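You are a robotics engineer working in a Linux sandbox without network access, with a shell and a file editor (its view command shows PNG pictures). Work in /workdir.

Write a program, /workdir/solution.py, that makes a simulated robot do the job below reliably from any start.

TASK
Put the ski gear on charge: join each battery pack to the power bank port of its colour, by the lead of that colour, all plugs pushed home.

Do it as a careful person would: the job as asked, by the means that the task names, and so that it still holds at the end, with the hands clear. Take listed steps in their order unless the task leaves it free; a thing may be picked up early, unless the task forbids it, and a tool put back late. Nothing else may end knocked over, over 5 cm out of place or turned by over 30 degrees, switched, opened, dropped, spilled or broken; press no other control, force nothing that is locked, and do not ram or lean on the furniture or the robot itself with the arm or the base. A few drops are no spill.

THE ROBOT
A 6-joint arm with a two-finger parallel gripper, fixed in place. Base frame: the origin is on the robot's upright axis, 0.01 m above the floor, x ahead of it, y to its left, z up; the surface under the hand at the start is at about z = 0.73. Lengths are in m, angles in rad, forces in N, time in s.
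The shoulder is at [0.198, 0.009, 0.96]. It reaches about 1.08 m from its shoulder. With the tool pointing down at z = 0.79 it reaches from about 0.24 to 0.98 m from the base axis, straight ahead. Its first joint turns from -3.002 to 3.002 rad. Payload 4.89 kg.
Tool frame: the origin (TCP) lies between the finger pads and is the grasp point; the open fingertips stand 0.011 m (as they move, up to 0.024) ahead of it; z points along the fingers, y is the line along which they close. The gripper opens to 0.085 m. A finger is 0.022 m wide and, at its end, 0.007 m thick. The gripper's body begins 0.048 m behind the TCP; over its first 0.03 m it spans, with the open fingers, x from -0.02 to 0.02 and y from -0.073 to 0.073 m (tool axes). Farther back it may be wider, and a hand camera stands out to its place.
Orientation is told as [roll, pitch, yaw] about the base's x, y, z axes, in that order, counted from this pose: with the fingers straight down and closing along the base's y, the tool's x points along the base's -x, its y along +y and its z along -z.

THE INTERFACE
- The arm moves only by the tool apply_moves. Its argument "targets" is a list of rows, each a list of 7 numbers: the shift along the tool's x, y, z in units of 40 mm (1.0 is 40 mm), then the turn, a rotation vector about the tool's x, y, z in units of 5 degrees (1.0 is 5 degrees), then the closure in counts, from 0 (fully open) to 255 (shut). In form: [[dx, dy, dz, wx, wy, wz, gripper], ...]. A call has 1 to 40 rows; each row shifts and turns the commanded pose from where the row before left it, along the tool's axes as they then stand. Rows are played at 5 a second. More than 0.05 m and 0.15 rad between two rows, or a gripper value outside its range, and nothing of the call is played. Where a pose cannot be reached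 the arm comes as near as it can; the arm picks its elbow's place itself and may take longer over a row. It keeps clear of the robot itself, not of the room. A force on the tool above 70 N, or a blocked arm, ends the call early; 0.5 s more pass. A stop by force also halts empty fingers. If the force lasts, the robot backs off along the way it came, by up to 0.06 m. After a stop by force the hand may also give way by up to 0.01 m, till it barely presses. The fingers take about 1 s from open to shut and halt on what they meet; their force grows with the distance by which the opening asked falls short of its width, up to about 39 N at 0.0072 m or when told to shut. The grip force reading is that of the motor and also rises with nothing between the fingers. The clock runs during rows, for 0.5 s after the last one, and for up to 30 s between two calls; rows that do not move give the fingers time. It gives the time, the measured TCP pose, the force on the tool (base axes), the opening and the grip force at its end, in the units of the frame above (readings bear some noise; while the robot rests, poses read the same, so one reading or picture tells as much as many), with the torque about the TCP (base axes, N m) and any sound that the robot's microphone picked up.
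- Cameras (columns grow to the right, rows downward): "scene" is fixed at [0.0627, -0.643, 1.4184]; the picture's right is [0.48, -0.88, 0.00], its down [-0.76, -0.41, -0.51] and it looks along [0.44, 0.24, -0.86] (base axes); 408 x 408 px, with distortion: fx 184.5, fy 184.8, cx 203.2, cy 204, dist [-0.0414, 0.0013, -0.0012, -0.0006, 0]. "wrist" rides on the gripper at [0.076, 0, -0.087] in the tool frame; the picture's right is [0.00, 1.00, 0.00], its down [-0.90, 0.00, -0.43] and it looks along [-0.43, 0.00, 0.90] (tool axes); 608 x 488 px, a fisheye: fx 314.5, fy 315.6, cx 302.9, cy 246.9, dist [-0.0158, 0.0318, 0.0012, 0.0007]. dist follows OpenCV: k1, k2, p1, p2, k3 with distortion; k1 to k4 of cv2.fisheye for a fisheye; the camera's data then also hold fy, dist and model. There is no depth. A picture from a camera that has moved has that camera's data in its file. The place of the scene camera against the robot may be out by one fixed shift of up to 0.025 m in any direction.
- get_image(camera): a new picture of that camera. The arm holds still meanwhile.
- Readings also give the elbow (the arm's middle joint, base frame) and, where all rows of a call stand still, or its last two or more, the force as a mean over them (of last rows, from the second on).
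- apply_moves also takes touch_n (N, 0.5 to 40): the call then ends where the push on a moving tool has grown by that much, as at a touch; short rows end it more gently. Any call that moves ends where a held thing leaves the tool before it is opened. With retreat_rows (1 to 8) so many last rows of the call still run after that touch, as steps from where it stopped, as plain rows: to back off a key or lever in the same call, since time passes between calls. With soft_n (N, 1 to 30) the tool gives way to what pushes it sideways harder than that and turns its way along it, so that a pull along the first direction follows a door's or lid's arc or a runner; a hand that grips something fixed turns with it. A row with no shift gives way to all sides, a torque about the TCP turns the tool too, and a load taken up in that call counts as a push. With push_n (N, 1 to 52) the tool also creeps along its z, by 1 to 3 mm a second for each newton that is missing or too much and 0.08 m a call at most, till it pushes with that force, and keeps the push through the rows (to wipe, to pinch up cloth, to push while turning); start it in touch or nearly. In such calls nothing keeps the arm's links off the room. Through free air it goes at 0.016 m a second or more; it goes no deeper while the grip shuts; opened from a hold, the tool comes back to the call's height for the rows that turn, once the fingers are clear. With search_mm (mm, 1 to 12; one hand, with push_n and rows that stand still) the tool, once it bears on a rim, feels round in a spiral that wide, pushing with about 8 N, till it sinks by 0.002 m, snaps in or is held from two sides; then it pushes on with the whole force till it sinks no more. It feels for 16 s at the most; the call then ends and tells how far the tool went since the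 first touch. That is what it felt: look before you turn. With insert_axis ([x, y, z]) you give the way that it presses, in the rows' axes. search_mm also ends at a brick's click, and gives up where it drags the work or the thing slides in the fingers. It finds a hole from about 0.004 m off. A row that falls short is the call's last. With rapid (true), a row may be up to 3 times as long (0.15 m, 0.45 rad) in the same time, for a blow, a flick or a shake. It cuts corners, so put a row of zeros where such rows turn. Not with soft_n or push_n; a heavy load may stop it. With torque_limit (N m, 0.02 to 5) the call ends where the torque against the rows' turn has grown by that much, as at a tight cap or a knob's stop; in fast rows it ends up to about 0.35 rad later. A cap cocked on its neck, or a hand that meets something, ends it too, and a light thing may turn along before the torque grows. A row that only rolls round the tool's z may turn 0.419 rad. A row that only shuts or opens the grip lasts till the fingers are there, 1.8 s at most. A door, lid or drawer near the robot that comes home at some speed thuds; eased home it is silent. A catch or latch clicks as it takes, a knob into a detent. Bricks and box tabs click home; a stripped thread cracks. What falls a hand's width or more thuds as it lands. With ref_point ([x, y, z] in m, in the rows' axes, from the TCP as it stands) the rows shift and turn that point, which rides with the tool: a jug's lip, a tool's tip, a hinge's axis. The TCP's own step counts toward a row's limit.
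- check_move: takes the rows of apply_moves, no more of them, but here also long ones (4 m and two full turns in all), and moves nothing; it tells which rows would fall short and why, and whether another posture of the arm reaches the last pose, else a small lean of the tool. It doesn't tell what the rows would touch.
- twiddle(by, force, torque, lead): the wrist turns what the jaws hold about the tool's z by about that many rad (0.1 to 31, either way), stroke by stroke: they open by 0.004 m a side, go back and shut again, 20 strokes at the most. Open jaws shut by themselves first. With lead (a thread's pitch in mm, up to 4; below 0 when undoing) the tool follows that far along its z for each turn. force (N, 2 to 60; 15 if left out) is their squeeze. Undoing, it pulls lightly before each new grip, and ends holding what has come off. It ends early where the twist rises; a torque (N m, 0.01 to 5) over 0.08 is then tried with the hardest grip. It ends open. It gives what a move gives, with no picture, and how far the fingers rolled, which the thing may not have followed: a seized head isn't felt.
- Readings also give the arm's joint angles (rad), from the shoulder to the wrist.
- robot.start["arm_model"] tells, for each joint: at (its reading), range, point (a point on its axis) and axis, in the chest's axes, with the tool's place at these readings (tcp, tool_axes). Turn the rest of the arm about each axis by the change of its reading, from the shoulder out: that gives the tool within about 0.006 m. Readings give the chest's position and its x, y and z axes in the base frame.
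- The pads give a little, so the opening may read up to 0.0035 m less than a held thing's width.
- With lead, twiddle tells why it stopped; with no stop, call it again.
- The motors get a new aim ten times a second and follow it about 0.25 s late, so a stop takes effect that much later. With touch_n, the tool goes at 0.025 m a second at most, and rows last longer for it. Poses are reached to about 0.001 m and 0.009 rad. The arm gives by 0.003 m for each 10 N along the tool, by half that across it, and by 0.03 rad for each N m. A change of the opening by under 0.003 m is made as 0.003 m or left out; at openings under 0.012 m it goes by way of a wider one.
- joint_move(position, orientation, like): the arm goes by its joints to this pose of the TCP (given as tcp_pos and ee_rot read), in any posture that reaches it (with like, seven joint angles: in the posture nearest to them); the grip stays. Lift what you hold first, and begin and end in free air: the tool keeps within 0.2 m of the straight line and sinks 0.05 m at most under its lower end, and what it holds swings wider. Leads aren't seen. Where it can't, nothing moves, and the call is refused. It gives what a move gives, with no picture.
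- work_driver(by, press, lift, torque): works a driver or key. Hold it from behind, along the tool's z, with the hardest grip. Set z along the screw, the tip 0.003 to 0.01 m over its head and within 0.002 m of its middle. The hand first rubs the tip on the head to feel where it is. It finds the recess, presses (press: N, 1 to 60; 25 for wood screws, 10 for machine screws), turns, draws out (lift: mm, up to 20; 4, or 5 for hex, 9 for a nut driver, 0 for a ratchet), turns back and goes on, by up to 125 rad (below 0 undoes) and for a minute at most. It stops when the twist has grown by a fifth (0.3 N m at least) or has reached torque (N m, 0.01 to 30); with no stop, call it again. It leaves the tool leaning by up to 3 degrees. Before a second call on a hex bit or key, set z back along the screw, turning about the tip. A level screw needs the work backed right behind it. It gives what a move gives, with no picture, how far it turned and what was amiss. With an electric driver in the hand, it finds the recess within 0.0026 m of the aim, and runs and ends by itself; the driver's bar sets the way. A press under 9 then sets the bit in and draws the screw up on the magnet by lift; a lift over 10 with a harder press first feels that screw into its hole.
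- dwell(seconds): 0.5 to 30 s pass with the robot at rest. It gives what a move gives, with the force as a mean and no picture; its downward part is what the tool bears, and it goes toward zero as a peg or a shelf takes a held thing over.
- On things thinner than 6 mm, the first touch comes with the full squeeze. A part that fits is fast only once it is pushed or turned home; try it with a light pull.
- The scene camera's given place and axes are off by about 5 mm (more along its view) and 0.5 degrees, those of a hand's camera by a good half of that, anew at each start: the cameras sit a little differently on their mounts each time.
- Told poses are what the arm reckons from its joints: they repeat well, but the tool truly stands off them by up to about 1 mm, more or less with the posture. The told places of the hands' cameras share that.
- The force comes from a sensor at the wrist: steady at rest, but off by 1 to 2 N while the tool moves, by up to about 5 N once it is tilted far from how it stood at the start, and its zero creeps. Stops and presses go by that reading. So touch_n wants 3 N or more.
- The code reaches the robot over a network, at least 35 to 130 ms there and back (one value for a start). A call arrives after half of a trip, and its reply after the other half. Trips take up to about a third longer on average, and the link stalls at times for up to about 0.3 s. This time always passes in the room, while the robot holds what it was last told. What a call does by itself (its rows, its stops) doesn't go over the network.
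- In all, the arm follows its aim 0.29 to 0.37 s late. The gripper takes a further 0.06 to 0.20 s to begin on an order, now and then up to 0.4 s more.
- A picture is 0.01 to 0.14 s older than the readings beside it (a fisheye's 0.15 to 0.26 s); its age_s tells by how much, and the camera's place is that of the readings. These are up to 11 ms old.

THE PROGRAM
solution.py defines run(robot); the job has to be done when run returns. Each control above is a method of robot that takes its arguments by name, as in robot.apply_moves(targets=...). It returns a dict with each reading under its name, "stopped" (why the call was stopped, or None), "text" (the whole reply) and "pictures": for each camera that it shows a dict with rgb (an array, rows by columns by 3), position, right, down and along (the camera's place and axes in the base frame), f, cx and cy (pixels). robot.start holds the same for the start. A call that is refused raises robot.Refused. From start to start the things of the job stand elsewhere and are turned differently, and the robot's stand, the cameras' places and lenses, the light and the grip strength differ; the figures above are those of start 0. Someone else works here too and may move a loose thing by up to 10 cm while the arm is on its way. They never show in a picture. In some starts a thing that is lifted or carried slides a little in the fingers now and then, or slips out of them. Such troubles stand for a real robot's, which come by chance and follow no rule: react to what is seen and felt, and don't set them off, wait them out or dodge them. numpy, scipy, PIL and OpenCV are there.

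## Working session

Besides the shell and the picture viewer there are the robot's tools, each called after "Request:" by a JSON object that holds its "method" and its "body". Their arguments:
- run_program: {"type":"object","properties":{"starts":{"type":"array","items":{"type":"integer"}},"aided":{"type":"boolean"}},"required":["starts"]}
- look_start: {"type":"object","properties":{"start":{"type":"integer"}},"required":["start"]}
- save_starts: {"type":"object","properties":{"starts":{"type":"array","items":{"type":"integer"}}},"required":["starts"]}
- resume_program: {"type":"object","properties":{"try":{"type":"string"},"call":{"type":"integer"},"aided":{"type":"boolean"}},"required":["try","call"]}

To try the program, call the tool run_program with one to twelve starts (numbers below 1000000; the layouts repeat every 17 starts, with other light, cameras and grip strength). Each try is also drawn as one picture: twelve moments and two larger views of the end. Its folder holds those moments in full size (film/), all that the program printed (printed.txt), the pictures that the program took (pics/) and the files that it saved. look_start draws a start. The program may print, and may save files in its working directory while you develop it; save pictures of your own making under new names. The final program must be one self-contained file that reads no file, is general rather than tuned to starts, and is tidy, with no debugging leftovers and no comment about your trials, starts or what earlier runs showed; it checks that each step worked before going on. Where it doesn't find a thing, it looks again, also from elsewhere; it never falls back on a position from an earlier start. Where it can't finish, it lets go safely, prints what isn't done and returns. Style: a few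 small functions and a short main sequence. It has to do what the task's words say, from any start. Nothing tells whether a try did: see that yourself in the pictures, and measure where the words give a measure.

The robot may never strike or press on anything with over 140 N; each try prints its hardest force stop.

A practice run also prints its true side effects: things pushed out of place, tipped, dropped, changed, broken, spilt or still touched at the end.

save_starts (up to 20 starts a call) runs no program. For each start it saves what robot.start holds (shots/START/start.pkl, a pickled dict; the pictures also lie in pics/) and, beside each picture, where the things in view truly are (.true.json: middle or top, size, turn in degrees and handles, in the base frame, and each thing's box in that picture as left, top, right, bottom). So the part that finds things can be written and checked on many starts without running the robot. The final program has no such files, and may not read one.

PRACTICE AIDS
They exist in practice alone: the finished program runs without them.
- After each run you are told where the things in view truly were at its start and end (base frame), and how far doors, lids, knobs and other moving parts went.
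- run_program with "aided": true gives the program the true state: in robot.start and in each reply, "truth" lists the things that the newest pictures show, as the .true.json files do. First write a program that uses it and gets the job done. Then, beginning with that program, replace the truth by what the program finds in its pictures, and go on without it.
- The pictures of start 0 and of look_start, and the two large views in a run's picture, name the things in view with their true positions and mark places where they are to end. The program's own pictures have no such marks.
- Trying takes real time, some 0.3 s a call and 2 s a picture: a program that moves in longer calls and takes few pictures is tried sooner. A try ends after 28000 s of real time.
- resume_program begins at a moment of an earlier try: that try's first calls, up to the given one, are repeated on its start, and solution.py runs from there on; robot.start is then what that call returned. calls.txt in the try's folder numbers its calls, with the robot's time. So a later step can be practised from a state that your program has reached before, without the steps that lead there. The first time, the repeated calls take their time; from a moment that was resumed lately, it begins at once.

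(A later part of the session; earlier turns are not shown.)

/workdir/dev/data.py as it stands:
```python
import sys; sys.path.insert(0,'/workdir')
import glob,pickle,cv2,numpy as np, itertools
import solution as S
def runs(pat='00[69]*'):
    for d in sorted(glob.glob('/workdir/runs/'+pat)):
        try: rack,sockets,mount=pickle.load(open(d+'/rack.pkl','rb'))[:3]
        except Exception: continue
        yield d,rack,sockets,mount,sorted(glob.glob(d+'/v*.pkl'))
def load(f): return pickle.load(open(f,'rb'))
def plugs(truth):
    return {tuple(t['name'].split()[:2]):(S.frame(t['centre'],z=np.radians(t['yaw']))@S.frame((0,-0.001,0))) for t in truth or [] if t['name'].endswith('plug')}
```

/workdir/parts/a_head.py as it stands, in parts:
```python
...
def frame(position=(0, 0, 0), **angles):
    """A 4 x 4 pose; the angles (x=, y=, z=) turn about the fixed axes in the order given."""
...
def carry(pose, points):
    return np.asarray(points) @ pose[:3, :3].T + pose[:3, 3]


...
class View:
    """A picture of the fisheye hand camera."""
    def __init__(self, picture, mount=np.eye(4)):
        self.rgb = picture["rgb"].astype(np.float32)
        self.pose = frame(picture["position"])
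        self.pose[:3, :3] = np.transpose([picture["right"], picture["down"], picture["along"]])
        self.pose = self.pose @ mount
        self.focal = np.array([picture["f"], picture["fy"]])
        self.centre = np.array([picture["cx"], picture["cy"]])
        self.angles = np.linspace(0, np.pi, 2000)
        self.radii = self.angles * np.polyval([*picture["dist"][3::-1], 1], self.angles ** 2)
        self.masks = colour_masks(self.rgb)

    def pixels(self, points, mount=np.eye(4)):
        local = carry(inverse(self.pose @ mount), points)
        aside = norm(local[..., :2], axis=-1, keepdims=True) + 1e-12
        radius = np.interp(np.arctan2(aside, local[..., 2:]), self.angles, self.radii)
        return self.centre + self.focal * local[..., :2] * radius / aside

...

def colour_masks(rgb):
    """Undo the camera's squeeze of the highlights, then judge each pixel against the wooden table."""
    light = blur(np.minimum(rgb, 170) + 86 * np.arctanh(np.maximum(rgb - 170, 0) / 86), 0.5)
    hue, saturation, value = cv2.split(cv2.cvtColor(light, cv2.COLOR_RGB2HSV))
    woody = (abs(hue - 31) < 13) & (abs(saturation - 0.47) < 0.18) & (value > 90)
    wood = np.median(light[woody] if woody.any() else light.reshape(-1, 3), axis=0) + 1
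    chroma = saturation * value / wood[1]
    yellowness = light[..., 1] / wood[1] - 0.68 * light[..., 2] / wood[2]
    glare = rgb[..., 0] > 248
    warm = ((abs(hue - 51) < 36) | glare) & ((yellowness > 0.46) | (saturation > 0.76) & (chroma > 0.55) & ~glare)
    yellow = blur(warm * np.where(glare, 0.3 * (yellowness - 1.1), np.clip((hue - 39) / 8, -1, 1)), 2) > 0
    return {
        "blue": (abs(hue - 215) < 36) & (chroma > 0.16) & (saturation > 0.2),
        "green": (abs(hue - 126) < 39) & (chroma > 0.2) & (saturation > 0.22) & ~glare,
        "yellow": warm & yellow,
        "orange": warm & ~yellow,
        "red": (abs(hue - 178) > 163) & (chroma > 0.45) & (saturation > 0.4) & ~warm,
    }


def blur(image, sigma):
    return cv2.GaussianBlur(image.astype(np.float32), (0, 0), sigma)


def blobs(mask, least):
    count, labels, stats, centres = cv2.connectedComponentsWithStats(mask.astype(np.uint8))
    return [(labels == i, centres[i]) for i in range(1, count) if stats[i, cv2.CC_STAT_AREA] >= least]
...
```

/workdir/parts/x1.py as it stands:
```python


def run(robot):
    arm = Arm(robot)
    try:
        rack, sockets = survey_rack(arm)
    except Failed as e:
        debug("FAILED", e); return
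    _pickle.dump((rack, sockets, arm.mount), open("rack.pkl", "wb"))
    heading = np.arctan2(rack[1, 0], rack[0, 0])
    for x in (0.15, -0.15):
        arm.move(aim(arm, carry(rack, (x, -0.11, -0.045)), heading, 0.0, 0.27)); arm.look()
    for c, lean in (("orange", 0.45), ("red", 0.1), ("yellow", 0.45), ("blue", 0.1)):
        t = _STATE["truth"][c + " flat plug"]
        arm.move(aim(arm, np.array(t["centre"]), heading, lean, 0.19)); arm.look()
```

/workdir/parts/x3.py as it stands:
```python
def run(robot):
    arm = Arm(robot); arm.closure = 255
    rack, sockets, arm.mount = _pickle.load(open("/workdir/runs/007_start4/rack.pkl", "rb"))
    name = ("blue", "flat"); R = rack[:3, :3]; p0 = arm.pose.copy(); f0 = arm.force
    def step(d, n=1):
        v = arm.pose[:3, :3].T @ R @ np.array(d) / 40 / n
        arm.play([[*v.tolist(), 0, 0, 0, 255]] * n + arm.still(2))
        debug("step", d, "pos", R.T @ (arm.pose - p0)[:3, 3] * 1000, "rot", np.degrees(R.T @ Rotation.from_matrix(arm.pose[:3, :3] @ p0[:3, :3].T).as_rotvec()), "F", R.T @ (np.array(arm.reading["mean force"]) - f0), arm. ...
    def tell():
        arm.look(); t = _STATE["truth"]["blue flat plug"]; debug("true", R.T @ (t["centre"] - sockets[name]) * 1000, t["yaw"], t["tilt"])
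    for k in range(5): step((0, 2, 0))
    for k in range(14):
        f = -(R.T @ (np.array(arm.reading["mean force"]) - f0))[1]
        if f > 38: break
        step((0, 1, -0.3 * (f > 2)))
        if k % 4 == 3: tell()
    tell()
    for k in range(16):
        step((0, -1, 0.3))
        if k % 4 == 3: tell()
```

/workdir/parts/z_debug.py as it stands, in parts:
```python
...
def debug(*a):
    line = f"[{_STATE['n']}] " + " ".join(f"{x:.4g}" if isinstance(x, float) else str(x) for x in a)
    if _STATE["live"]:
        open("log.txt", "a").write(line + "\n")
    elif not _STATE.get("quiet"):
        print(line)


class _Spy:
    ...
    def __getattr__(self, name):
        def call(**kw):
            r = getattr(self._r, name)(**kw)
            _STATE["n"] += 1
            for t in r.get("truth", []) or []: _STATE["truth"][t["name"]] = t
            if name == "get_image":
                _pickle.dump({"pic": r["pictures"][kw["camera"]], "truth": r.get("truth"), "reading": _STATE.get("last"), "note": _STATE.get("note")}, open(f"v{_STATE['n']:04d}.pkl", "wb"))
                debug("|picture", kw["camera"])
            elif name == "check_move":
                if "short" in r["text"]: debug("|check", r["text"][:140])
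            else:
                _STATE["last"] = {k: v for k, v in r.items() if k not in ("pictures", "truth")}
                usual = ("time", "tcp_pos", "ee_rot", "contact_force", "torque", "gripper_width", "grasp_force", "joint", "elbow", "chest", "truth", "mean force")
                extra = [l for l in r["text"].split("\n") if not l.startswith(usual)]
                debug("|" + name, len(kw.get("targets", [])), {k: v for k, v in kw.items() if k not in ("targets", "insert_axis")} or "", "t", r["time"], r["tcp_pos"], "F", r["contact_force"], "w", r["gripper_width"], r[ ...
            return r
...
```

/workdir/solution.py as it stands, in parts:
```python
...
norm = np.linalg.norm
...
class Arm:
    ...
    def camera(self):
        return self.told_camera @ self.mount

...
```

```bash
cd /workdir && python - <<'E'
s=open('parts/a_head.py').read()
a=s.index('def colour_masks'); b=s.index('def blur')
s=s[:a]+'''def colour_masks(rgb):
    """Masks of the five colours, judged against the wooden table, and a tint: above 0 yellow, below 0 orange.

    Glare makes yellow and orange look alike, so their masks overlap there.
    """
    light = blur(np.minimum(rgb, 170) + 86 * np.arctanh(np.maximum(rgb - 170, 0) / 86), 0.5)
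    hue, saturation, value = cv2.split(cv2.cvtColor(light, cv2.COLOR_RGB2HSV))
    woody = (abs(hue - 31) < 13) & (abs(saturation - 0.47) < 0.18) & (value > 90)
    wood = np.median(light[woody] if woody.any() else light.reshape(-1, 3), axis=0) + 0.1
    chroma = saturation * value / wood[1]
    red, green, blue = cv2.split(light / wood * np.float32([1.27, 1, 0.68]))
    redness, yellowness, glare = red - green, green - blue, rgb[..., 0] > 242
    warm = ((abs(hue - 51) < 36) | glare) & ((yellowness > 0.46) | (saturation > 0.76) & (chroma > 0.55) & ~glare)
    tint = warm * np.where(glare, 0.2 * np.tanh(2.5 * yellowness - 2.7 * redness - 0.8),
                           np.tanh(5 + 3.3 * yellowness - 21 * redness))
    nearby = blur(tint, 2) / (blur(warm, 2) + 0.01)
    return {
        "blue": (abs(hue - 215) < 36) & (chroma > 0.16) & (saturation > 0.2),
        "green": (abs(hue - 126) < 39) & (chroma > 0.2) & (saturation > 0.22) & ~glare,
        "yellow": warm & (nearby > -0.22),
        "orange": warm & (nearby < 0.22),
        "red": (abs(hue - 178) > 163) & (chroma > 0.45) & (saturation > 0.4) & ~warm,
    }, tint


'''+s[b:]
s=s.replace('self.masks = colour_masks','self.masks, self.tint = colour_masks')
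open('parts/a_head.py','w').write(s)
E
cat parts/a_head.py parts/x1.py parts/z_debug.py > solution.py
cd dev; python - <<'E'
from data import *
rack,sockets,mount=load('/workdir/runs/007_start4/rack.pkl')
out=[]
for n in (23,28,45):
    r=load(f'/workdir/runs/007_start4/v{n:04d}.pkl'); v=S.View(r['pic'],mount); rd=r['reading']
    T=S.frame(rd['tcp_pos'],x=rd['ee_rot'][0],y=rd['ee_rot'][1],z=rd['ee_rot'][2])@S.frame(y=np.pi)
    yy,zz=np.meshgrid(np.arange(-.08,.08,.0004),np.arange(.04,-.07,-.0004))
    px=v.pixels(S.carry(T,np.dstack([yy*0+.012,yy,zz]))).astype(np.float32)
    im=cv2.remap((255*(v.rgb/255)**.5).astype(np.uint8)[...,::-1],px,None,cv2.INTER_CUBIC)
    for g in range(0,400,25): cv2.line(im,(g,0),(g,4),(0,0,255)); cv2.line(im,(0,g),(4,g),(0,0,255))
    im[::25,::25]=(0,255,0); im[1::25,::25]=(0,255,0); cv2.circle(im,(200,100),3,(0,0,255))
    cv2.putText(im,str(rd['gripper_width']),(5,20),0,.5,(0,0,0),1)
    crop=cv2.resize(r['pic']['rgb'][(180 if n==23 else 260):,253:353,::-1][:100],None,fx=4,fy=4,interpolation=cv2.INTER_CUBIC)
    out.append(np.vstack([im,crop]))
cv2.imwrite('a.png',np.hstack(out))
print([ (j['range']) for j in pickle.load(open('/workdir/shots/0/start.pkl','rb'))['arm_model']['joints']])
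E
```

```text
Traceback (most recent call last):
  File "<stdin>", line 16, in <module>
KeyError: 'joints'
```

View /workdir/dev/a.png

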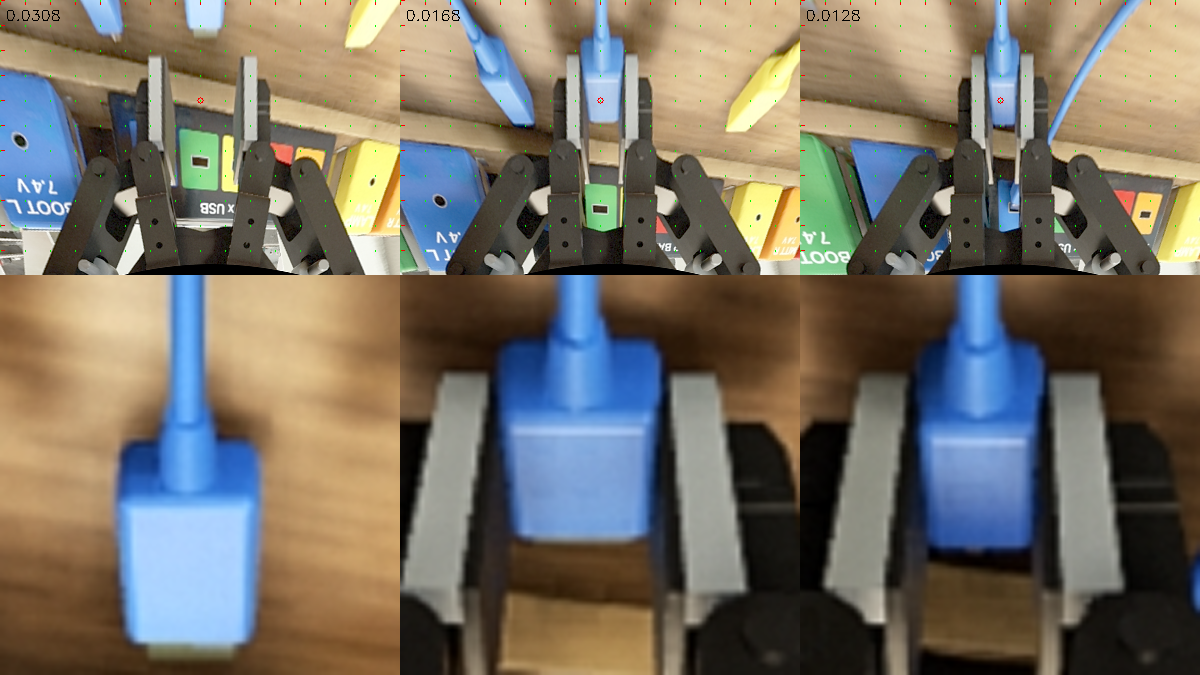

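```bash
cd /workdir && python - <<'E'
import pickle,json,glob,numpy as np
np.set_printoptions(precision=3,suppress=True,linewidth=200)
m=pickle.load(open('shots/0/start.pkl','rb'))['arm_model']; print(m.keys() if hasattr(m,'keys') else m); print(m.get('range'))
import sys; sys.path.insert(0,'dev')
from data import *
for d,rack,sockets,mount,fs in runs():
    P={}
    for f in fs: P.update(plugs(load(f)['truth']))
    Q={k:np.linalg.inv(rack)@v for k,v in P.items()}
    print(d[-8:],'base',np.linalg.inv(rack)[:2,3],' '.join(f"{c[0]}({Q[c,'flat'][0,3]*1000:.0f},{Q[c,'flat'][1,3]*1000:.0f},{np.degrees(np.arctan2(Q[c,'flat'][1,0],Q[c,'flat'][0,0])):.0f})" for c in ('green','blue','yellow','red','orange')))
print({k:S.carry(np.linalg.inv(rack),v).round(4).tolist() for k,v in sockets.items()})
print([t for t in load(fs[-5])['truth'] if 'red' in t['name']])
E
```

```text
dict_keys(['at', 'range', 'point', 'axis', 'slides', 'tcp', 'tool_axes'])
[[-2.96706, 2.96706], [-1.65806, 1.95477], [0.0, 0.0], [0.03491, 2.86234], [-1.15192, 4.76475], [-2.96706, 2.96706], [-3.05433, 3.05433]]
6_start0 base [ 0.51 -0.6 ] g(152,-54,-35) b(52,-112,1) y(-30,-94,-4) r(-117,-75,26) o(-225,-115,-19)
_start19 base [ 0.45 -0.76] g(171,-47,-13) b(70,-91,9) y(-20,-79,5) r(-125,-80,15) o(-234,-95,11)
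6_start4 base [ 0.42 -0.61] g(187,-83,-2) b(74,-57,16) y(-45,-88,21) r(-140,-92,-9) o(-274,-57,-15)
9_start1 base [ 0.52 -0.64] g(170,-120,-41) b(91,-51,-1) y(-27,-81,12) r(-114,-96,9) o(-260,-59,-15)
_start10 base [ 0.44 -0.66] g(212,-43,-11) b(74,-86,-4) y(-27,-62,-7) r(-128,-61,-27) o(-243,-98,29)
_start11 base [ 0.4  -0.77] g(43,-162,-14) b(85,-70,7) y(-26,-81,-1) r(-110,-124,4) o(-266,-65,8)
_start13 base [ 0.5  -0.67] g(202,-87,6) b(78,-89,-23) y(-54,-57,5) r(-51,-129,1) o(-255,-69,13)
_start14 base [ 0.39 -0.74] g(154,-119,-3) b(55,-65,4) y(-39,-68,0) r(-99,-157,33) o(-213,-144,-26)
9_start2 base [ 0.45 -0.76] g(170,-47,-13) b(70,-91,9) y(-21,-79,5) r(-124,-80,14) o(-235,-95,11)
9_start3 base [ 0.37 -0.76] g(170,-107,-25) b(49,-72,-10) y(-42,-111,21) r(-150,-54,10) o(-234,-103,-3)
9_start5 base [ 0.4  -0.58] g(139,-108,-5) b(50,-125,17) y(-15,-53,12) r(-130,-113,-2) o(-261,-80,-28)
9_start6 base [ 0.4  -0.66] g(179,-73,-3) b(91,-93,25) y(-29,-102,-4) r(-125,-133,8) o(-212,-73,8)
9_start9 base [ 0.46 -0.72] g(211,-67,2) b(91,-87,2) y(-39,-60,14) r(-151,-48,9) o(-251,-63,19)
{('blue', 'round'): [0.1778, 0.0002, -0.0004], ('blue', 'flat'): [0.0957, 0.0003, -0.0005], ('green', 'flat'): [0.0617, 0.0004, -0.0005], ('green', 'round'): [0.2427, -0.0001, -0.0005], ('yellow', 'round'): [-0.1221, 0.0004, 0.0001], ('orange', 'flat'): [-0.0379, -0.0025, 0.0021], ('orange', 'round'): [-0.1871, 0.0005, 0.0], ('red', 'flat'): [-0.0065, 0.0004, -0.0004], ('red', 'round'): [-0.2519, 0.0001, 0.0002], ('yellow', 'flat'): [0.0277, 0.0003, -0.0002]}
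[{'name': 'red charging lead', 'centre': [0.427, -0.692, 0.751], 'corners': [[0.447, -0.636, 0.75], [0.414, -0.631, 0.75], [0.398, -0.767, 0.754], [0.444, -0.771, 0.754]], 'top_z': 0.754}, {'name': 'red flat plug', 'centre': [0.443, -0.793, 0.754], 'size': [0.017, 0.011, 0.048], 'yaw': 176.0, 'tilt': 90, 'foot_top_z': [0.748, 0.759]}, {'name': 'red round plug', 'centre': [0.397, -0.79, 0.754], 'size': [0.013, 0.012, 0.048], 'yaw': 176.0, 'tilt': 90, 'foot_top_z': [0.748, 0.76]}]
```

```bash
cd /workdir && cat > parts/a_head.py <<'E'
"""Join each battery pack to the power bank port of its colour.

After the rack has been surveyed, all poses are in the rack's frame: x along the rack, y into
the sockets, z up from the table. A plug's own frame is at the middle of its body, y toward its tip.
"""
import itertools
from dataclasses import dataclass

import cv2
import numpy as np
from numpy.linalg import inv, norm
from scipy import ndimage
from scipy.optimize import least_squares
from scipy.spatial import cKDTree
from scipy.spatial.transform import Rotation

COLOURS = ("red", "orange", "yellow", "green", "blue")
BODY = {"flat": (0.017, 0.03, 0.011), "round": (0.013, 0.03, 0.012)}
TIP = 0.025
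HOME = -0.016
TABLE_GUESS = 0.74
SOCKET_HEIGHT = 0.045
PORT_PITCH = 0.034
FINGERTIP = 0.024
LEAN = 0.45
ALONG, INWARD, UP = np.eye(3)


class Failed(Exception):
    """A step did not work out."""


# ---- Poses and moves

def frame(position=(0, 0, 0), **angles):
    """A 4 x 4 pose; the angles (x=, y=, z=) turn about the fixed axes in the order given."""
    pose = np.eye(4)
    pose[:3, 3] = position
    if angles:
        pose[:3, :3] = Rotation.from_euler("".join(angles), list(angles.values())).as_matrix().reshape(3, 3)
    return pose


def nudge(change):
    """The pose given by a shift and a rotation vector."""
    pose = frame(change[:3])
    pose[:3, :3] = Rotation.from_rotvec(change[3:6]).as_matrix()
    return pose


def carry(pose, points):
    return np.asarray(points) @ pose[:3, :3].T + pose[:3, 3]


def heading_of(direction):
    return np.arctan2(-direction[0], direction[1])


def hand_pose(position, heading, lean):
    """Fingers down and leaning along the heading, the camera behind them."""
    return frame(position, x=lean, z=heading) @ frame(x=np.pi, z=-np.pi / 2)


class Arm:
    """Straight moves of the hand, and pictures from it, in the frame self.origin."""

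    def __init__(self, robot):
        self.robot = robot
        self.reading = robot.start
        self.closure = 0.0
        self.sounds = ""
        self.origin = self.mount = np.eye(4)
        self.told_camera = inv(self.pose) @ self.look().pose

    @property
    def pose(self):
        roll, pitch, yaw = self.reading["ee_rot"]
        return inv(self.origin) @ frame(self.reading["tcp_pos"], x=roll, y=pitch, z=yaw) @ frame(y=np.pi)

    @property
    def force(self):
        return self.reading["contact_force"] @ self.origin[:3, :3]

    def rows(self, goals, step):
        rows, here = [], self.pose
        for goal in goals:
            change = inv(here) @ goal
            shift, turn = change[:3, 3], Rotation.from_matrix(change[:3, :3]).as_rotvec()
            count = int(max(norm(shift) / step, norm(turn) / 0.13)) + 1
            for i in range(count):
                local = Rotation.from_rotvec(-turn * i / count).apply(shift / count)
                rows.append([*(local / 0.04).tolist(), *(np.degrees(turn / count) / 5).tolist(), self.closure])
            here = goal
        return rows

    def still(self, count):
        return [[0, 0, 0, 0, 0, 0, self.closure]] * count

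    def play(self, rows, **options):
        """True if all the rows were played."""
        for first in range(0, len(rows), 40):
            self.reading = self.robot.apply_moves(targets=rows[first:first + 40], **options)
            self.sounds += str(self.reading.get("heard") or "")
            if self.reading["stopped"] or "out of reach" in self.reading["text"]:
                return False
        return True

    def move(self, *goals, step=0.04, **options):
        return self.play(self.rows(goals, step) + self.still(1), **options)

    def shift(self, offset, **options):
        return self.move(frame(offset) @ self.pose, **options)

    def reaches(self, *goals):
        return "every row is in reach" in self.robot.check_move(targets=self.rows(goals, 0.5)[:40])["text"]

    def open_to(self, width):
        self.closure = float(np.clip(255 * (1 - width / 0.0853), 0, 255))
        self.play(self.still(3))

    def aim(self, target, heading, lean, distance):
        """The hand's pose that has the target in the middle of its picture."""
        pose = hand_pose((0, 0, 0), heading, lean)
        return frame(target - carry(pose @ self.told_camera, (0, 0, distance))) @ pose

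    def look(self):
        return View(self.robot.get_image(camera="wrist")["pictures"]["wrist"], self.origin, self.mount)


# ---- Pictures

class View:
    """A picture of the fisheye hand camera."""

    def __init__(self, picture, origin, mount):
        self.rgb = picture["rgb"].astype(np.float32)
        told = frame(picture["position"])
        told[:3, :3] = np.transpose([picture["right"], picture["down"], picture["along"]])
        self.pose = inv(origin) @ told @ mount
        self.focal = np.array([picture["f"], picture["fy"]])
        self.centre = np.array([picture["cx"], picture["cy"]])
        self.angles = np.linspace(0, np.pi, 300)
        self.radii = self.angles * np.polyval([*picture["dist"][3::-1], 1], self.angles ** 2)
        self.masks, self.tint = colour_masks(self.rgb)
        self.coloured = np.any(list(self.masks.values()), axis=0)
        offset = (np.indices(self.tint.shape)[::-1].transpose(1, 2, 0) - self.centre) / self.focal
        self.unhidden = (offset[..., 1] < 0.11) & (norm(offset, axis=2) < 0.98)

    def pixels(self, points, mount=np.eye(4)):
        local = carry(inv(self.pose @ mount), points)
        aside = np.hypot(local[..., :1], local[..., 1:2]) + 1e-12
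        radius = np.interp(np.arctan2(aside, local[..., 2:]), self.angles, self.radii)
        return self.centre + self.focal * local[..., :2] * (radius / aside)

    def sample(self, image, points):
        """The image's values where the points show; zero outside the picture."""
        columns, rows = np.clip(self.pixels(points) + 1.5, 0, np.add(image.shape[::-1], 1)).astype(int).T
        return np.pad(image, 1)[rows, columns]

    def on_plane(self, pixels, point, normal):
        offset = (np.asarray(pixels) - self.centre) / self.focal
        radius = norm(offset, axis=-1, keepdims=True) + 1e-12
        angle = np.interp(radius, self.radii, self.angles)
        rays = np.concatenate([offset / radius * np.sin(angle), np.cos(angle)], -1) @ self.pose[:3, :3].T
        eye = self.pose[:3, 3]
        return eye + rays * ((point - eye) @ normal / (rays @ normal))[..., None]


def blur(image, sigma):
    return cv2.GaussianBlur(image.astype(np.float32), (0, 0), sigma)


def colour_masks(rgb):
    """Masks of the five colours, judged against the wooden table, and a tint: above 0 yellow, below 0 orange.

    Glare makes yellow and orange look alike, so their masks overlap there.
    """
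    light = blur(np.minimum(rgb, 170) + 86 * np.arctanh(np.maximum(rgb - 170, 0) / 86), 0.5)
    hue, saturation, value = cv2.split(cv2.cvtColor(light, cv2.COLOR_RGB2HSV))
    woody = (abs(hue - 31) < 13) & (abs(saturation - 0.47) < 0.18) & (value > 90)
    wood = np.median(light[woody] if woody.any() else light.reshape(-1, 3), axis=0) + 0.1
    chroma = saturation * value / wood[1]
    red, green, blue = cv2.split(light / wood * np.float32([1.27, 1, 0.68]))
    redness, yellowness, glare = red - green, green - blue, rgb[..., 0] > 242
    warm = ((abs(hue - 51) < 36) | glare) & ((yellowness > 0.46) | (saturation > 0.76) & (chroma > 0.55) & ~glare)
    tint = warm * np.where(glare, 0.2 * np.tanh(2.5 * yellowness - 2.7 * redness - 0.8),
                           np.tanh(5 + 3.3 * yellowness - 21 * redness))
    nearby = blur(tint, 2) / (blur(warm, 2) + 0.01)
    return {
        "red": (abs(hue - 178) > 163) & (chroma > 0.45) & (saturation > 0.4) & ~warm,
        "orange": warm & (nearby < 0.22),
        "yellow": warm & (nearby > -0.22),
        "green": (abs(hue - 126) < 39) & (chroma > 0.2) & (saturation > 0.22) & ~glare,
        "blue": (abs(hue - 215) < 36) & (chroma > 0.16) & (saturation > 0.2),
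    }, tint


def blobs(mask, least):
    count, labels, stats, centres = cv2.connectedComponentsWithStats(mask.astype(np.uint8))
    return [(labels == i, centres[i]) for i in range(1, count) if stats[i, cv2.CC_STAT_AREA] >= least]


# ---- The rack

def rack_frame(middle, along):
    heading = np.arctan2(along[1], along[0])
    return frame(middle, z=heading if np.cross(along, middle)[2] > 0 else heading + np.pi)


def spot_bank(view):
    """The bank shows as five evenly spaced patches of different colours."""
    found = [(colour, view.on_plane(centre, UP * (TABLE_GUESS + SOCKET_HEIGHT), UP)) for colour in COLOURS
             for _, centre in blobs(ndimage.binary_opening(view.masks[colour], np.ones((2, 2))), 20)]
    places = np.array([place for _, place in found])
    best, least = None, 0.008
    for first, last in itertools.combinations(places, 2):
        if abs(norm(last - first) / (4 * PORT_PITCH) - 1) < 0.15:
            gaps = norm(np.linspace(first, last, 5)[:, None] - places, axis=2)
            if len({found[i][0] for i in gaps.argmin(1)}) >= 4 and gaps.min(1).max() < least:
                best, least = rack_frame((first + last) / 2, last - first), gaps.min(1).max()
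    return best


def find_bank(arm):
    """Look round from high up, beginning on the side where the hand is."""
    x, y, z = arm.pose[:3, 3]
    bearings = sorted((-1.2, -0.6, 0.0, 0.6, 1.2), key=lambda bearing: abs(bearing - np.arctan2(y, x)))
    arm.shift(UP * (1.13 - z))
    for reach, bearing in itertools.product((0.5, 0.62, 0.42), bearings):
        place = np.array([reach * np.cos(bearing), reach * np.sin(bearing), 1.13])
        swing = np.linspace(0, bearing - np.arctan2(arm.pose[1, 3], arm.pose[0, 3]), 5)
        arm.move(*[frame(z=angle) @ arm.pose for angle in swing], hand_pose(place, bearing - np.pi / 2, 0.35))
        rack = spot_bank(arm.look())
        if rack is not None:
            return rack
    raise Failed("the power bank was not found")


def spot_holes(view, rack):
    """Dark holes in the coloured parts of the rack's face, as (place along the rack, view, pixel, hue around)."""
    value, holes = view.rgb.max(2), []
    for hole, centre in blobs(ndimage.binary_fill_holes(view.coloured) & ~view.coloured, 20):
        x, _, z = carry(inv(rack), view.on_plane(centre, rack[:3, 3], rack[:3, 1]))
        if abs(z) > 0.025:
            continue
        ring = np.median(view.rgb[ndimage.binary_dilation(hole, iterations=3) & ~hole], axis=0)
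        dark = np.clip(2.2 - 3 * value / ring.max(), 0, 1) * hole
        if (dark > 0.5).sum() < 0.25 * hole.sum():
            continue
        outline = view.on_plane(np.argwhere(dark > 0.5)[:, ::-1], rack[:3, 3], rack[:3, 1])
        width, _, height = np.ptp(carry(inv(rack), outline), axis=0)
        if abs(width - (0.013 if abs(x) < 2.7 * PORT_PITCH else 0.006)) < 0.0035 and height < 0.009:
            hue = cv2.cvtColor(ring[None, None], cv2.COLOR_RGB2HSV)[0, 0, 0]
            holes.append((view, np.array(ndimage.center_of_mass(dark)[::-1]), (hue + 60) % 360))
    return holes


def group_holes(holes, rack):
    """Sort the sightings by socket, on the line where most of their rays meet."""
    places = [carry(inv(rack), [view.on_plane(pixel, carry(rack, INWARD * depth), carry(frame(z=turn), rack[:3, 1]))
                                for view, pixel, _ in holes])
              for depth in np.arange(-0.025, 0.026, 0.002) for turn in np.arange(-0.06, 0.061, 0.015)]
    places = max(places, key=lambda points: np.exp(-norm(points - points[:, None], axis=2) / 0.003).sum())
    groups = {tuple(np.flatnonzero(norm(places - place, axis=1) < 0.012)) for place in places}
    return [(places[list(group)].mean(0), [holes[i] for i in group]) for group in groups if len(group) >= 2]


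def triangulate(groups):
    """The sockets' places and the error of the camera's mount, fitted together."""
    def misfit(x):
        errors = [view.pixels(place, nudge(x)) - pixel
                  for place, (_, holes) in zip(x[6:].reshape(-1, 3), groups) for view, pixel, _ in holes]
        return np.concatenate([*errors, x[:3] / 0.006, x[3:6] / 0.012])

    fit = least_squares(misfit, np.concatenate([np.zeros(6), *[place for place, _ in groups]]), loss="soft_l1", x_scale=0.001)
    debug("ba", [len(g) for _, g in groups], np.std(fit.fun[:-6]), abs(fit.fun).max(), fit.x[:6] * 1000)
    return fit.x[6:].reshape(-1, 3), nudge(fit.x)


def survey_rack(arm):
    """Find the ten sockets from several sides, and make the rack's frame the arm's."""
    rack, holes = find_bank(arm), []
    stations = [(0, 0, 0.55), (-0.19, 0, 0.55), (-0.12, 0.6, 0.55), (0, 0, 0.2), (0.06, -0.6, 0.55), (0.17, 0, 0.55),
                (0.1, 0, 0.7), (-0.1, 0, 0.7), (0.22, -0.3, 0.7), (-0.25, 0.3, 0.7)]
    for number, (along, turn, lean) in enumerate(stations):
        arm.move(arm.aim(carry(rack, ALONG * along), heading_of(rack[:3, 1]) + turn, lean, 0.21))
        holes += spot_holes(arm.look(), rack)
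        groups = group_holes(holes, rack) if number >= 6 and holes else []
        if len(groups) == 2 * len(COLOURS):
            break
    else:
        raise Failed("not all sockets were found")
    places, arm.mount = triangulate(groups)
    arm.origin = rack_frame(places.mean(0) - UP * SOCKET_HEIGHT, np.linalg.svd(places - places.mean(0))[2][0])
    hues = [np.median([hue for _, _, hue in group]) for _, group in groups]
    ports, packs = np.split(np.argsort(norm(places - rack[:3, 3], axis=1)), 2)
    return {(colour, kind): carry(inv(arm.origin), places[i]) for kind, members in zip(BODY, (ports, packs))
            for colour, i in zip(COLOURS, sorted(members, key=hues.__getitem__))}
E
cat > parts/x1.py <<'E'


def scan(arm):
    views = []
    stations = [(-0.25, 0.5), (-0.13, -0.2), (0, 0.5), (0.13, -0.2), (0.25, 0.5)]
    for x, lean in stations[::1 if arm.pose[0, 3] < 0 else -1]:
        arm.move(arm.aim(np.array([x, -0.04, 0.03]), 0, lean, 0.29))
        views.append(arm.look())
    return views


def run(robot):
    arm = Arm(robot)
    try:
        sockets = survey_rack(arm)
    except Failed as e:
        debug("FAILED", e); return
    debug({k: v * 1000 for k, v in sockets.items()})
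    _pickle.dump((arm.origin, sockets, arm.mount), open("rack.pkl", "wb"))
    scan(arm)
E
cat parts/a_head.py parts/x1.py parts/z_debug.py > solution.py
cat > dev/sv.py <<'E'
from data import *
class Fake(S.Arm):
    def __init__(s,fs): s.fs=iter(fs[1:]); s.origin=s.mount=np.eye(4); s.told_camera=np.eye(4)
    pose=S.frame((.2,-.4,1))
    def move(s,*a,**k): return True
    def look(s): return S.View(load(next(s.fs))['pic'],s.origin,s.mount)
import time
for d,rack,sockets,mount,fs in runs(sys.argv[1]):
    a=Fake(fs); t=time.time()
    try:
        so=S.survey_rack(a); p=np.array(list(so.values()))*1000
        print(d[-8:],(p[:,0]-[-6.2,-40.2,27.8,61.8,95.8,-252.2,-187.2,-122.2,242.8,177.8]).round(1),abs(p[:,1]).max().round(1),abs(p[:,2]-45).max().round(1),round(time.time()-t,1))
    except Exception as e: print(d,repr(e))
E
python dev/sv.py '00[69]*'
```

```text
[0] ba [4, 3, 8, 3, 2, 8, 8, 7, 4, 8] 0.1484 1.307 [-0.88  0.51  7.84  0.63 -1.72 -0.76]
6_start0 [0.1 0.1 0.1 0.1 0.1 0.7 0.3 0.2 0.1 0.2] 0.4 0.5 6.3
[0] ba [3, 2, 8, 4, 8, 3, 7, 8, 8, 3] 0.1672 0.5745 [ 0.86 -3.38 -2.18  2.35 -3.33  1.3 ]
_start19 [ 0.2  0.2  0.2  0.2  0.2  0.5  0.3  0.3 -0.1 -0. ] 0.4 0.3 7.0
[0] ba [6, 8, 4, 8, 4, 2, 8, 2, 8, 2] 0.1786 1.183 [ 2.95 -3.06 -7.1  -0.24 -0.67 -6.15]
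6_start4 [ 0.1  0.2  0.2  0.2  0.3  0.3  0.3  0.3 -0.   0.2] 0.5 0.5 5.9
[0] ba [3, 8, 7, 3, 4, 4, 8, 8, 2, 7] 0.2035 0.7307 [-0.69  0.76  1.34  4.62 -0.9  -1.48]
9_start1 [ 0.3  0.3  0.3  0.4  0.1 -0.1  0.3  0.3  0.1  0.1] 0.4 0.4 6.1
[0] ba [8, 8, 8, 5, 8, 8, 2, 5, 5, 3] 0.1676 0.8047 [-0.45 -1.18  0.25  0.56  1.48 -1.64]
_start10 [0.1 0.1 0.2 0.3 0.2 0.3 0.3 0.2 0.2 0.1] 0.3 0.4 7.2
[0] ba [7, 3, 8, 2, 8, 8, 3, 4, 8, 2] 0.1855 0.5717 [-3.43  1.34  2.48 -0.2   0.26  1.13]
_start11 [ 0.2  0.1  0.2  0.2  0.   0.5  0.4  0.4 -0.1  0.1] 0.5 0.4 7.9
[0] ba [8, 8, 8, 3, 2, 5, 5, 3, 8, 8] 0.2168 1.257 [-0.06  3.23  7.54 -4.74 -1.03 -0.3 ]
_start13 [ 0.2  0.2  0.2  0.3  0.2 -0.1  0.2  0.3  0.2  0.3] 0.2 0.5 8.7
[0] ba [8, 3, 8, 2, 8, 4, 7, 5, 5, 7] 0.18 0.7369 [ 0.84  0.45  0.37 -0.02  4.28  1.38]
_start14 [0.2 0.1 0.2 0.1 0.4 0.1 0.2 0.2 0.2 0.2] 0.3 0.3 8.2
[0] ba [8, 4, 5, 2, 3, 8, 8, 8, 2, 7] 0.3121 1.195 [ 2.51 -0.14  0.14  0.12 -0.75  0.24]
9_start2 [-0.  -0.   0.1  0.1  0.   0.6  0.4  0.2  0.4  0.1] 0.2 0.7 7.3
[0] ba [5, 7, 8, 3, 2, 8, 2, 8, 2, 8] 0.1498 0.6838 [-0.46  1.86 -0.57  6.35 -0.63  0.94]
9_start3 [0.1 0.1 0.1 0.2 0.  0.7 0.3 0.2 0.1 0.2] 0.6 0.6 6.4
[0] ba [8, 8, 2, 8, 4, 2, 4, 7, 2, 8] 0.156 0.4087 [ 1.55 -2.22  2.17  2.67 -2.6   1.74]
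9_start5 [0.2 0.1 0.1 0.1 0.1 0.7 0.3 0.2 0.2 0. ] 0.4 0.8 6.9
/workdir/runs/009_start6 Failed('not all sockets were found')
[0] ba [5, 7, 4, 8, 2, 8, 8, 8, 3, 6] 0.2996 1.798 [ 2.15  2.6   0.04  4.95 -4.5  -4.38]
9_start9 [0.1 0.  0.2 0.2 0.2 0.5 0.4 0.2 0.1 0.2] 0.5 0.4 7.7
```

```bash
cd /workdir/dev && python - <<'E'
from data import *
import cProfile,pstats
d,rack,sockets,mount,fs=next(runs('009_start6'))
r0=S.spot_bank(S.View(load(fs[1])['pic'],np.eye(4),np.eye(4))); print((np.linalg.inv(rack)@r0)[:3,3]*1000,len(fs))
H=[]
def go():
  for f in fs[2:12]:
    v=S.View(load(f)['pic'],np.eye(4),np.eye(4)); h=S.spot_holes(v,r0); H.extend(h)
    print([ (S.carry(np.linalg.inv(rack),v.on_plane(p,rack[:3,3],rack[:3,1]))[[0,2]]*1000).round().tolist() for _,p,_ in h])
  print([( (S.carry(np.linalg.inv(rack),p)*1000).round().tolist(),len(g)) for p,g in S.group_holes(H,r0)])
cProfile.run('go()','/tmp/p'); pstats.Stats('/tmp/p').sort_stats('cumtime').print_stats(8)
E
```

```text
[32.99 -6.23  9.  ] 16
[[29.0, -1.0], [-5.0, -1.0], [96.0, -1.0], [62.0, -1.0], [-39.0, -1.0], [-120.0, -1.0], [-185.0, -1.0]]
[[-41.0, -0.0], [-122.0, -0.0], [-186.0, -1.0], [-250.0, -1.0], [26.0, -0.0], [-7.0, -0.0], [60.0, -0.0]]
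[[94.0, -1.0], [61.0, -1.0], [27.0, -1.0], [-6.0, -1.0], [-40.0, -0.0], [-121.0, -0.0], [-185.0, -0.0]]
[[96.0, -1.0], [62.0, -1.0], [29.0, -1.0], [-5.0, -1.0], [-39.0, -1.0]]
[[-38.0, -1.0], [-5.0, -1.0], [29.0, -1.0], [63.0, -1.0], [97.0, -1.0]]
[[243.0, -1.0], [179.0, -1.0], [97.0, -1.0], [64.0, -1.0], [30.0, -1.0], [-4.0, -1.0], [-38.0, -1.0]]
[[178.0, -1.0], [97.0, -1.0], [63.0, -1.0], [30.0, -1.0], [-4.0, -1.0], [-38.0, -1.0], [243.0, -1.0]]
[[27.0, -0.0], [-6.0, -0.0], [-40.0, -0.0], [-121.0, -1.0], [-185.0, -1.0], [95.0, -0.0], [61.0, -0.0]]
[[62.0, -3.0], [96.0, -2.0]]
[[-122.0, -2.0], [-187.0, -2.0]]
[([474.0, -660.0, -786.0], 8), ([340.0, -677.0, -787.0], 8), ([193.0, -695.0, -787.0], 2), ([555.0, -650.0, -786.0], 5), ([373.0, -673.0, -787.0], 9), ([407.0, -668.0, -786.0], 8), ([440.0, -664.0, -786.0], 8), ([258.0, -687.0, -786.0], 2), ([619.0, -641.0, -786.0], 5)]
Sun Jan  3 23:22:51 2027    /tmp/p

         530516 function calls in 1.105 seconds

   Ordered by: cumulative time
   List reduced from 166 to 8 due to restriction <8>

   ncalls  tottime  percall  cumtime  percall filename:lineno(function)
        1    0.000    0.000    1.105    1.105 {built-in method builtins.exec}
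        1    0.000    0.000    1.104    1.104 <string>:1(<module>)
        1    0.002    0.002    1.104    1.104 <stdin>:6(go)
        1    0.028    0.028    0.487    0.487 /workdir/solution.py:258(group_holes)
       10    0.037    0.004    0.406    0.041 /workdir/solution.py:239(spot_holes)
    13293    0.153    0.000    0.238    0.000 /workdir/solution.py:160(on_plane)
       10    0.015    0.002    0.204    0.020 /workdir/solution.py:135(__init__)
       10    0.104    0.010    0.167    0.017 /workdir/solution.py:173(colour_masks)
```

```bash
cd /workdir && python - <<'E'
s=open('parts/a_head.py').read()
a=s.index('    stations = [(0, 0, 0.55)'); b=s.index('    for number, (along')
s=s[:a]+'''    stations = [(0.17, 0, 0.5), (0.14, 0.3, 0.65), (0.06, -0.6, 0.55), (0, 0, 0.2), (-0.12, 0.6, 0.55), (-0.18, 0, 0.55),
                (-0.24, 0.3, 0.65), (-0.26, 0, 0.7), (-0.1, 0, 0.7), (0.1, 0, 0.7), (0.22, -0.3, 0.7)]
'''+s[b:]
s=s.replace("as (place along the rack, view, pixel, hue around)","as (view, pixel, hue round the hole)")
open('parts/a_head.py','w').write(s)
E
cat parts/a_head.py parts/x1.py parts/z_debug.py > solution.py
```

```text
(no output)
```

Request:
{"method": "run_program", "body": {"starts": [0,3,10,11,13,14], "aided": true}}

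```text
start 0: the program ran to its end; ended at 37 s after 28 calls; force stops 0; side effects: none; picture: runs/010_start0/film.png
truly, at the start (base frame, m): red charging lead middle [0.652, -0.309, 0.734]; red flat plug middle [0.736, -0.363, 0.736], turned -141.0 degrees; red round plug middle [0.706, -0.399, 0.736], turned -137.0 degrees; orange charging lead middle [0.819, -0.198, 0.733]; orange flat plug middle [0.831, -0.299, 0.736], turned 174.0 degrees; orange round plug middle [0.786, -0.294, 0.736], turned 174.0 degrees; yellow charging lead middle [0.616, -0.268, 0.733]; yellow flat plug middle [0.646, -0.364, 0.736], turned -171.0 degrees; yellow round plug middle [0.601, -0.369, 0.736], turned -175.0 degrees; blue charging lead middle [0.515, -0.276, 0.733]; blue flat plug middle [0.562, -0.366, 0.736], turned -166.0 degrees; blue round plug middle [0.517, -0.378, 0.736], turned -166.0 degrees; green charging lead middle [0.47, -0.341, 0.733]; green flat plug middle [0.478, -0.445, 0.736], turned 158.0 degrees; green round plug middle [0.435, -0.428, 0.736], turned 158.0 degrees; carousel post middle [0.218, -0.6, 0.81], turned -167.0 degrees
truly, at the end (base frame, m): red charging lead middle [0.652, -0.309, 0.734]; red flat plug middle [0.736, -0.363, 0.736], turned -141.0 degrees; red round plug middle [0.706, -0.399, 0.736], turned -137.0 degrees; orange charging lead middle [0.819, -0.198, 0.733]; orange flat plug middle [0.831, -0.299, 0.736], turned 174.0 degrees; orange round plug middle [0.786, -0.294, 0.736], turned 174.0 degrees; yellow charging lead middle [0.616, -0.268, 0.733]; yellow flat plug middle [0.646, -0.364, 0.736], turned -171.0 degrees; yellow round plug middle [0.601, -0.369, 0.736], turned -175.0 degrees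; blue charging lead middle [0.515, -0.276, 0.733]; blue flat plug middle [0.562, -0.366, 0.736], turned -166.0 degrees; blue round plug middle [0.517, -0.378, 0.736], turned -166.0 degrees; green charging lead middle [0.47, -0.341, 0.733]; green flat plug middle [0.478, -0.445, 0.736], turned 158.0 degrees; green round plug middle [0.435, -0.428, 0.736], turned 158.0 degrees; carousel post middle [0.218, -0.6, 0.81], turned -167.0 degrees

start 3: the program ran to its end; ended at 34 s after 28 calls; force stops 0; side effects: none; picture: runs/010_start3/film.png
truly, at the start (base frame, m): red charging lead middle [0.569, -0.524, 0.733]; red flat plug middle [0.625, -0.609, 0.736], turned -160.0 degrees; red round plug middle [0.581, -0.625, 0.736], turned -160.0 degrees; orange charging lead middle [0.665, -0.451, 0.733]; orange flat plug middle [0.7, -0.547, 0.736], turned -173.0 degrees; orange round plug middle [0.654, -0.553, 0.736], turned -173.0 degrees; yellow charging lead middle [0.438, -0.511, 0.735]; yellow flat plug middle [0.509, -0.571, 0.736], turned -149.0 degrees; yellow round plug middle [0.479, -0.612, 0.736], turned -153.0 degrees; blue charging lead middle [0.409, -0.524, 0.733]; blue flat plug middle [0.425, -0.624, 0.736], turned 180.0 degrees; blue round plug middle [0.379, -0.621, 0.736], turned 176.0 degrees; green charging lead middle [0.303, -0.508, 0.733]; green flat plug middle [0.3, -0.61, 0.736], turned 165.0 degrees; green round plug middle [0.255, -0.598, 0.736], turned 165.0 degrees
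truly, at the end (base frame, m): red charging lead middle [0.569, -0.524, 0.733]; red flat plug middle [0.625, -0.609, 0.736], turned -160.0 degrees; red round plug middle [0.581, -0.625, 0.736], turned -160.0 degrees; orange charging lead middle [0.665, -0.451, 0.733]; orange flat plug middle [0.7, -0.547, 0.736], turned -173.0 degrees; orange round plug middle [0.654, -0.553, 0.736], turned -173.0 degrees; yellow charging lead middle [0.438, -0.511, 0.735]; yellow flat plug middle [0.509, -0.571, 0.736], turned -149.0 degrees; yellow round plug middle [0.479, -0.612, 0.736], turned -153.0 degrees; blue charging lead middle [0.409, -0.524, 0.733]; blue flat plug middle [0.425, -0.624, 0.736], turned 180.0 degrees; blue round plug middle [0.379, -0.621, 0.736], turned 176.0 degrees; green charging lead middle [0.303, -0.508, 0.733]; green flat plug middle [0.3, -0.61, 0.736], turned 165.0 degrees; green round plug middle [0.255, -0.598, 0.736], turned 165.0 degrees; carousel post middle [0.057, -0.796, 0.81], turned -171.0 degrees

start 10: the program ran to its end; ended at 39 s after 30 calls; force stops 0; side effects: none; picture: runs/010_start10/film.png
truly, at the start (base frame, m): red charging lead middle [0.674, -0.37, 0.738]; red flat plug middle [0.674, -0.473, 0.739], turned 165.0 degrees; red round plug middle [0.63, -0.46, 0.74], turned 171.0 degrees; orange charging lead middle [0.696, -0.364, 0.738]; orange round plug middle [0.753, -0.453, 0.74], turned -135.0 degrees; yellow charging lead middle [0.545, -0.395, 0.736]; yellow flat plug middle [0.576, -0.492, 0.739], turned -175.0 degrees; yellow round plug middle [0.53, -0.496, 0.74], turned -175.0 degrees; blue charging lead middle [0.436, -0.393, 0.736]; blue flat plug middle [0.472,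 -0.489, 0.739], turned -172.0 degrees; blue round plug middle [0.426, -0.495, 0.74], turned -172.0 degrees; green charging lead middle [0.321, -0.46, 0.736]; green flat plug middle [0.345, -0.559, 0.739], turned -179.0 degrees; green round plug middle [0.299, -0.56, 0.74], turned -179.0 degrees
truly, at the end (base frame, m): red charging lead middle [0.674, -0.37, 0.738]; red flat plug middle [0.674, -0.473, 0.739], turned 165.0 degrees; red round plug middle [0.63, -0.46, 0.74], turned 171.0 degrees; orange charging lead middle [0.696, -0.364, 0.738]; orange flat plug middle [0.78, -0.413, 0.739], turned -139.0 degrees; orange round plug middle [0.753, -0.453, 0.74], turned -135.0 degrees; yellow charging lead middle [0.545, -0.395, 0.736]; yellow flat plug middle [0.576, -0.492, 0.739], turned -175.0 degrees; yellow round plug middle [0.53, -0.496, 0.74], turned -175.0 degrees; blue charging lead middle [0.436, -0.393, 0.736]; blue flat plug middle [0.472, -0.489, 0.739], turned -172.0 degrees; blue round plug middle [0.426, -0.495, 0.74], turned -172.0 degrees; green charging lead middle [0.321, -0.46, 0.736]; green flat plug middle [0.345, -0.559, 0.739], turned -179.0 degrees; green round plug middle [0.299, -0.56, 0.74], turned -179.0 degrees; carousel post middle [0.138, -0.684, 0.813], turned -168.0 degrees

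start 11: the program ran to its end; ended at 41 s after 28 calls; force stops 0; side effects: none; picture: runs/010_start11/film.png
truly, at the start (base frame, m): red charging lead middle [0.364, -0.634, 0.746]; red flat plug middle [0.373, -0.735, 0.749], turned 172.0 degrees; red round plug middle [0.327, -0.729, 0.75], turned 172.0 degrees; orange charging lead middle [0.498, -0.725, 0.746]; orange flat plug middle [0.514, -0.825, 0.749], turned 176.0 degrees; orange round plug middle [0.468, -0.823, 0.75], turned 176.0 degrees; yellow charging lead middle [0.282, -0.659, 0.746]; yellow flat plug middle [0.282, -0.76, 0.749], turned 167.0 degrees; yellow round plug middle [0.237, -0.75, 0.75], turned 167.0 degrees; blue charging lead middle [0.176, -0.657, 0.746]; blue flat plug middle [0.171, -0.749, 0.749], turned 175.0 degrees; blue round plug middle [0.126, -0.746, 0.75], turned 175.0 degrees; green charging lead middle [0.253, -0.568, 0.744]; green flat plug middle [0.23, -0.667, 0.749], turned 154.0 degrees; green round plug middle [0.189, -0.647, 0.75], turned 154.0 degrees; carousel post middle [-0.199, -0.782, 0.823], turned 168.0 degrees
truly, at the end (base frame, m): red charging lead middle [0.364, -0.634, 0.746]; red flat plug middle [0.373, -0.735, 0.749], turned 172.0 degrees; red round plug middle [0.327, -0.729, 0.75], turned 172.0 degrees; orange charging lead middle [0.498, -0.725, 0.746]; orange flat plug middle [0.514, -0.825, 0.749], turned 176.0 degrees; orange round plug middle [0.468, -0.823, 0.75], turned 176.0 degrees; yellow charging lead middle [0.282, -0.659, 0.746]; yellow flat plug middle [0.282, -0.76, 0.749], turned 167.0 degrees; yellow round plug middle [0.237, -0.75, 0.75], turned 167.0 degrees; blue charging lead middle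 [0.176, -0.657, 0.746]; blue flat plug middle [0.171, -0.749, 0.749], turned 175.0 degrees; blue round plug middle [0.126, -0.746, 0.75], turned 175.0 degrees; green charging lead middle [0.253, -0.568, 0.744]; green flat plug middle [0.23, -0.667, 0.749], turned 154.0 degrees; green round plug middle [0.189, -0.647, 0.75], turned 154.0 degrees; carousel post middle [-0.199, -0.782, 0.823], turned 168.0 degrees

start 13: the program ran to its end; ended at 40 s after 28 calls; force stops 0; side effects: none; picture: runs/010_start13/film.png
truly, at the start (base frame, m): red charging lead middle [0.503, -0.468, 0.736]; red flat plug middle [0.522, -0.568, 0.739], turned 178.0 degrees; red round plug middle [0.476, -0.567, 0.74], turned 178.0 degrees; orange charging lead middle [0.682, -0.544, 0.736]; yellow charging lead middle [0.482, -0.544, 0.737]; yellow flat plug middle [0.522, -0.64, 0.739], turned -178.0 degrees; yellow round plug middle [0.476, -0.642, 0.74], turned -178.0 degrees; blue charging lead middle [0.414, -0.503, 0.736]; blue flat plug middle [0.391, -0.602, 0.739], turned 154.0 degrees; blue round plug middle [0.349, -0.582, 0.74], turned 154.0 degrees; green charging lead middle [0.239, -0.5, 0.736]; green flat plug middle [0.267, -0.598, 0.739], turned -177.0 degrees; green round plug middle [0.221, -0.6, 0.74], turned -177.0 degrees
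truly, at the end (base frame, m): red charging lead middle [0.503, -0.468, 0.736]; red flat plug middle [0.522, -0.568, 0.739], turned 178.0 degrees; red round plug middle [0.476, -0.567, 0.74], turned 178.0 degrees; orange charging lead middle [0.682, -0.544, 0.736]; orange flat plug middle [0.723, -0.637, 0.739], turned -170.0 degrees; orange round plug middle [0.678, -0.646, 0.74], turned -170.0 degrees; yellow charging lead middle [0.482, -0.544, 0.737]; yellow flat plug middle [0.522, -0.64, 0.739], turned -178.0 degrees; yellow round plug middle [0.476, -0.642, 0.74], turned -178.0 degrees; blue charging lead middle [0.414, -0.503, 0.736]; blue flat plug middle [0.391, -0.602, 0.739], turned 154.0 degrees; blue round plug middle [0.349, -0.582, 0.74], turned 154.0 degrees; green charging lead middle [0.239, -0.5, 0.736]; green flat plug middle [0.267, -0.598, 0.739], turned -177.0 degrees; green round plug middle [0.221, -0.6, 0.74], turned -177.0 degrees; carousel post middle [0.024, -0.712, 0.813], turned 177.0 degrees

start 14: the program ran to its end; ended at 36 s after 28 calls; force stops 0; side effects: none; picture: runs/010_start14/film.png
truly, at the start (base frame, m): red charging lead middle [0.313, -0.586, 0.747]; red flat plug middle [0.372, -0.669, 0.75], turned -158.0 degrees; red round plug middle [0.329, -0.686, 0.751], turned -157.0 degrees; orange charging lead middle [0.522, -0.611, 0.747]; orange flat plug middle [0.48, -0.704, 0.75], turned 143.0 degrees; orange round plug middle [0.443, -0.676, 0.751], turned 143.0 degrees; yellow charging lead middle [0.292, -0.643, 0.748]; yellow flat plug middle [0.295, -0.745, 0.75], turned 169.0 degrees; yellow round plug middle [0.25, -0.736, 0.751], turned 169.0 degrees; blue charging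 lead middle [0.193, -0.629, 0.747]; blue flat plug middle [0.203, -0.73, 0.75], turned 173.0 degrees; blue round plug middle [0.158, -0.725, 0.751], turned 173.0 degrees; green charging lead middle [0.118, -0.557, 0.747]; green flat plug middle [0.116, -0.658, 0.75], turned 166.0 degrees; green round plug middle [0.071, -0.647, 0.751], turned 166.0 degrees
truly, at the end (base frame, m): red charging lead middle [0.313, -0.586, 0.747]; red flat plug middle [0.372, -0.669, 0.75], turned -158.0 degrees; red round plug middle [0.329, -0.686, 0.751], turned -157.0 degrees; orange charging lead middle [0.522, -0.611, 0.747]; orange flat plug middle [0.48, -0.704, 0.75], turned 143.0 degrees; orange round plug middle [0.443, -0.676, 0.751], turned 143.0 degrees; yellow charging lead middle [0.292, -0.643, 0.748]; yellow flat plug middle [0.295, -0.745, 0.75], turned 169.0 degrees; yellow round plug middle [0.25, -0.736, 0.751], turned 169.0 degrees; blue charging lead middle [0.193, -0.629, 0.747]; blue flat plug middle [0.203, -0.73, 0.75], turned 173.0 degrees; blue round plug middle [0.158, -0.725, 0.751], turned 173.0 degrees; green charging lead middle [0.118, -0.557, 0.747]; green flat plug middle [0.116, -0.658, 0.75], turned 166.0 degrees; green round plug middle [0.071, -0.647, 0.751], turned 166.0 degrees; carousel post middle [-0.195, -0.757, 0.824], turned 169.0 degrees
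```

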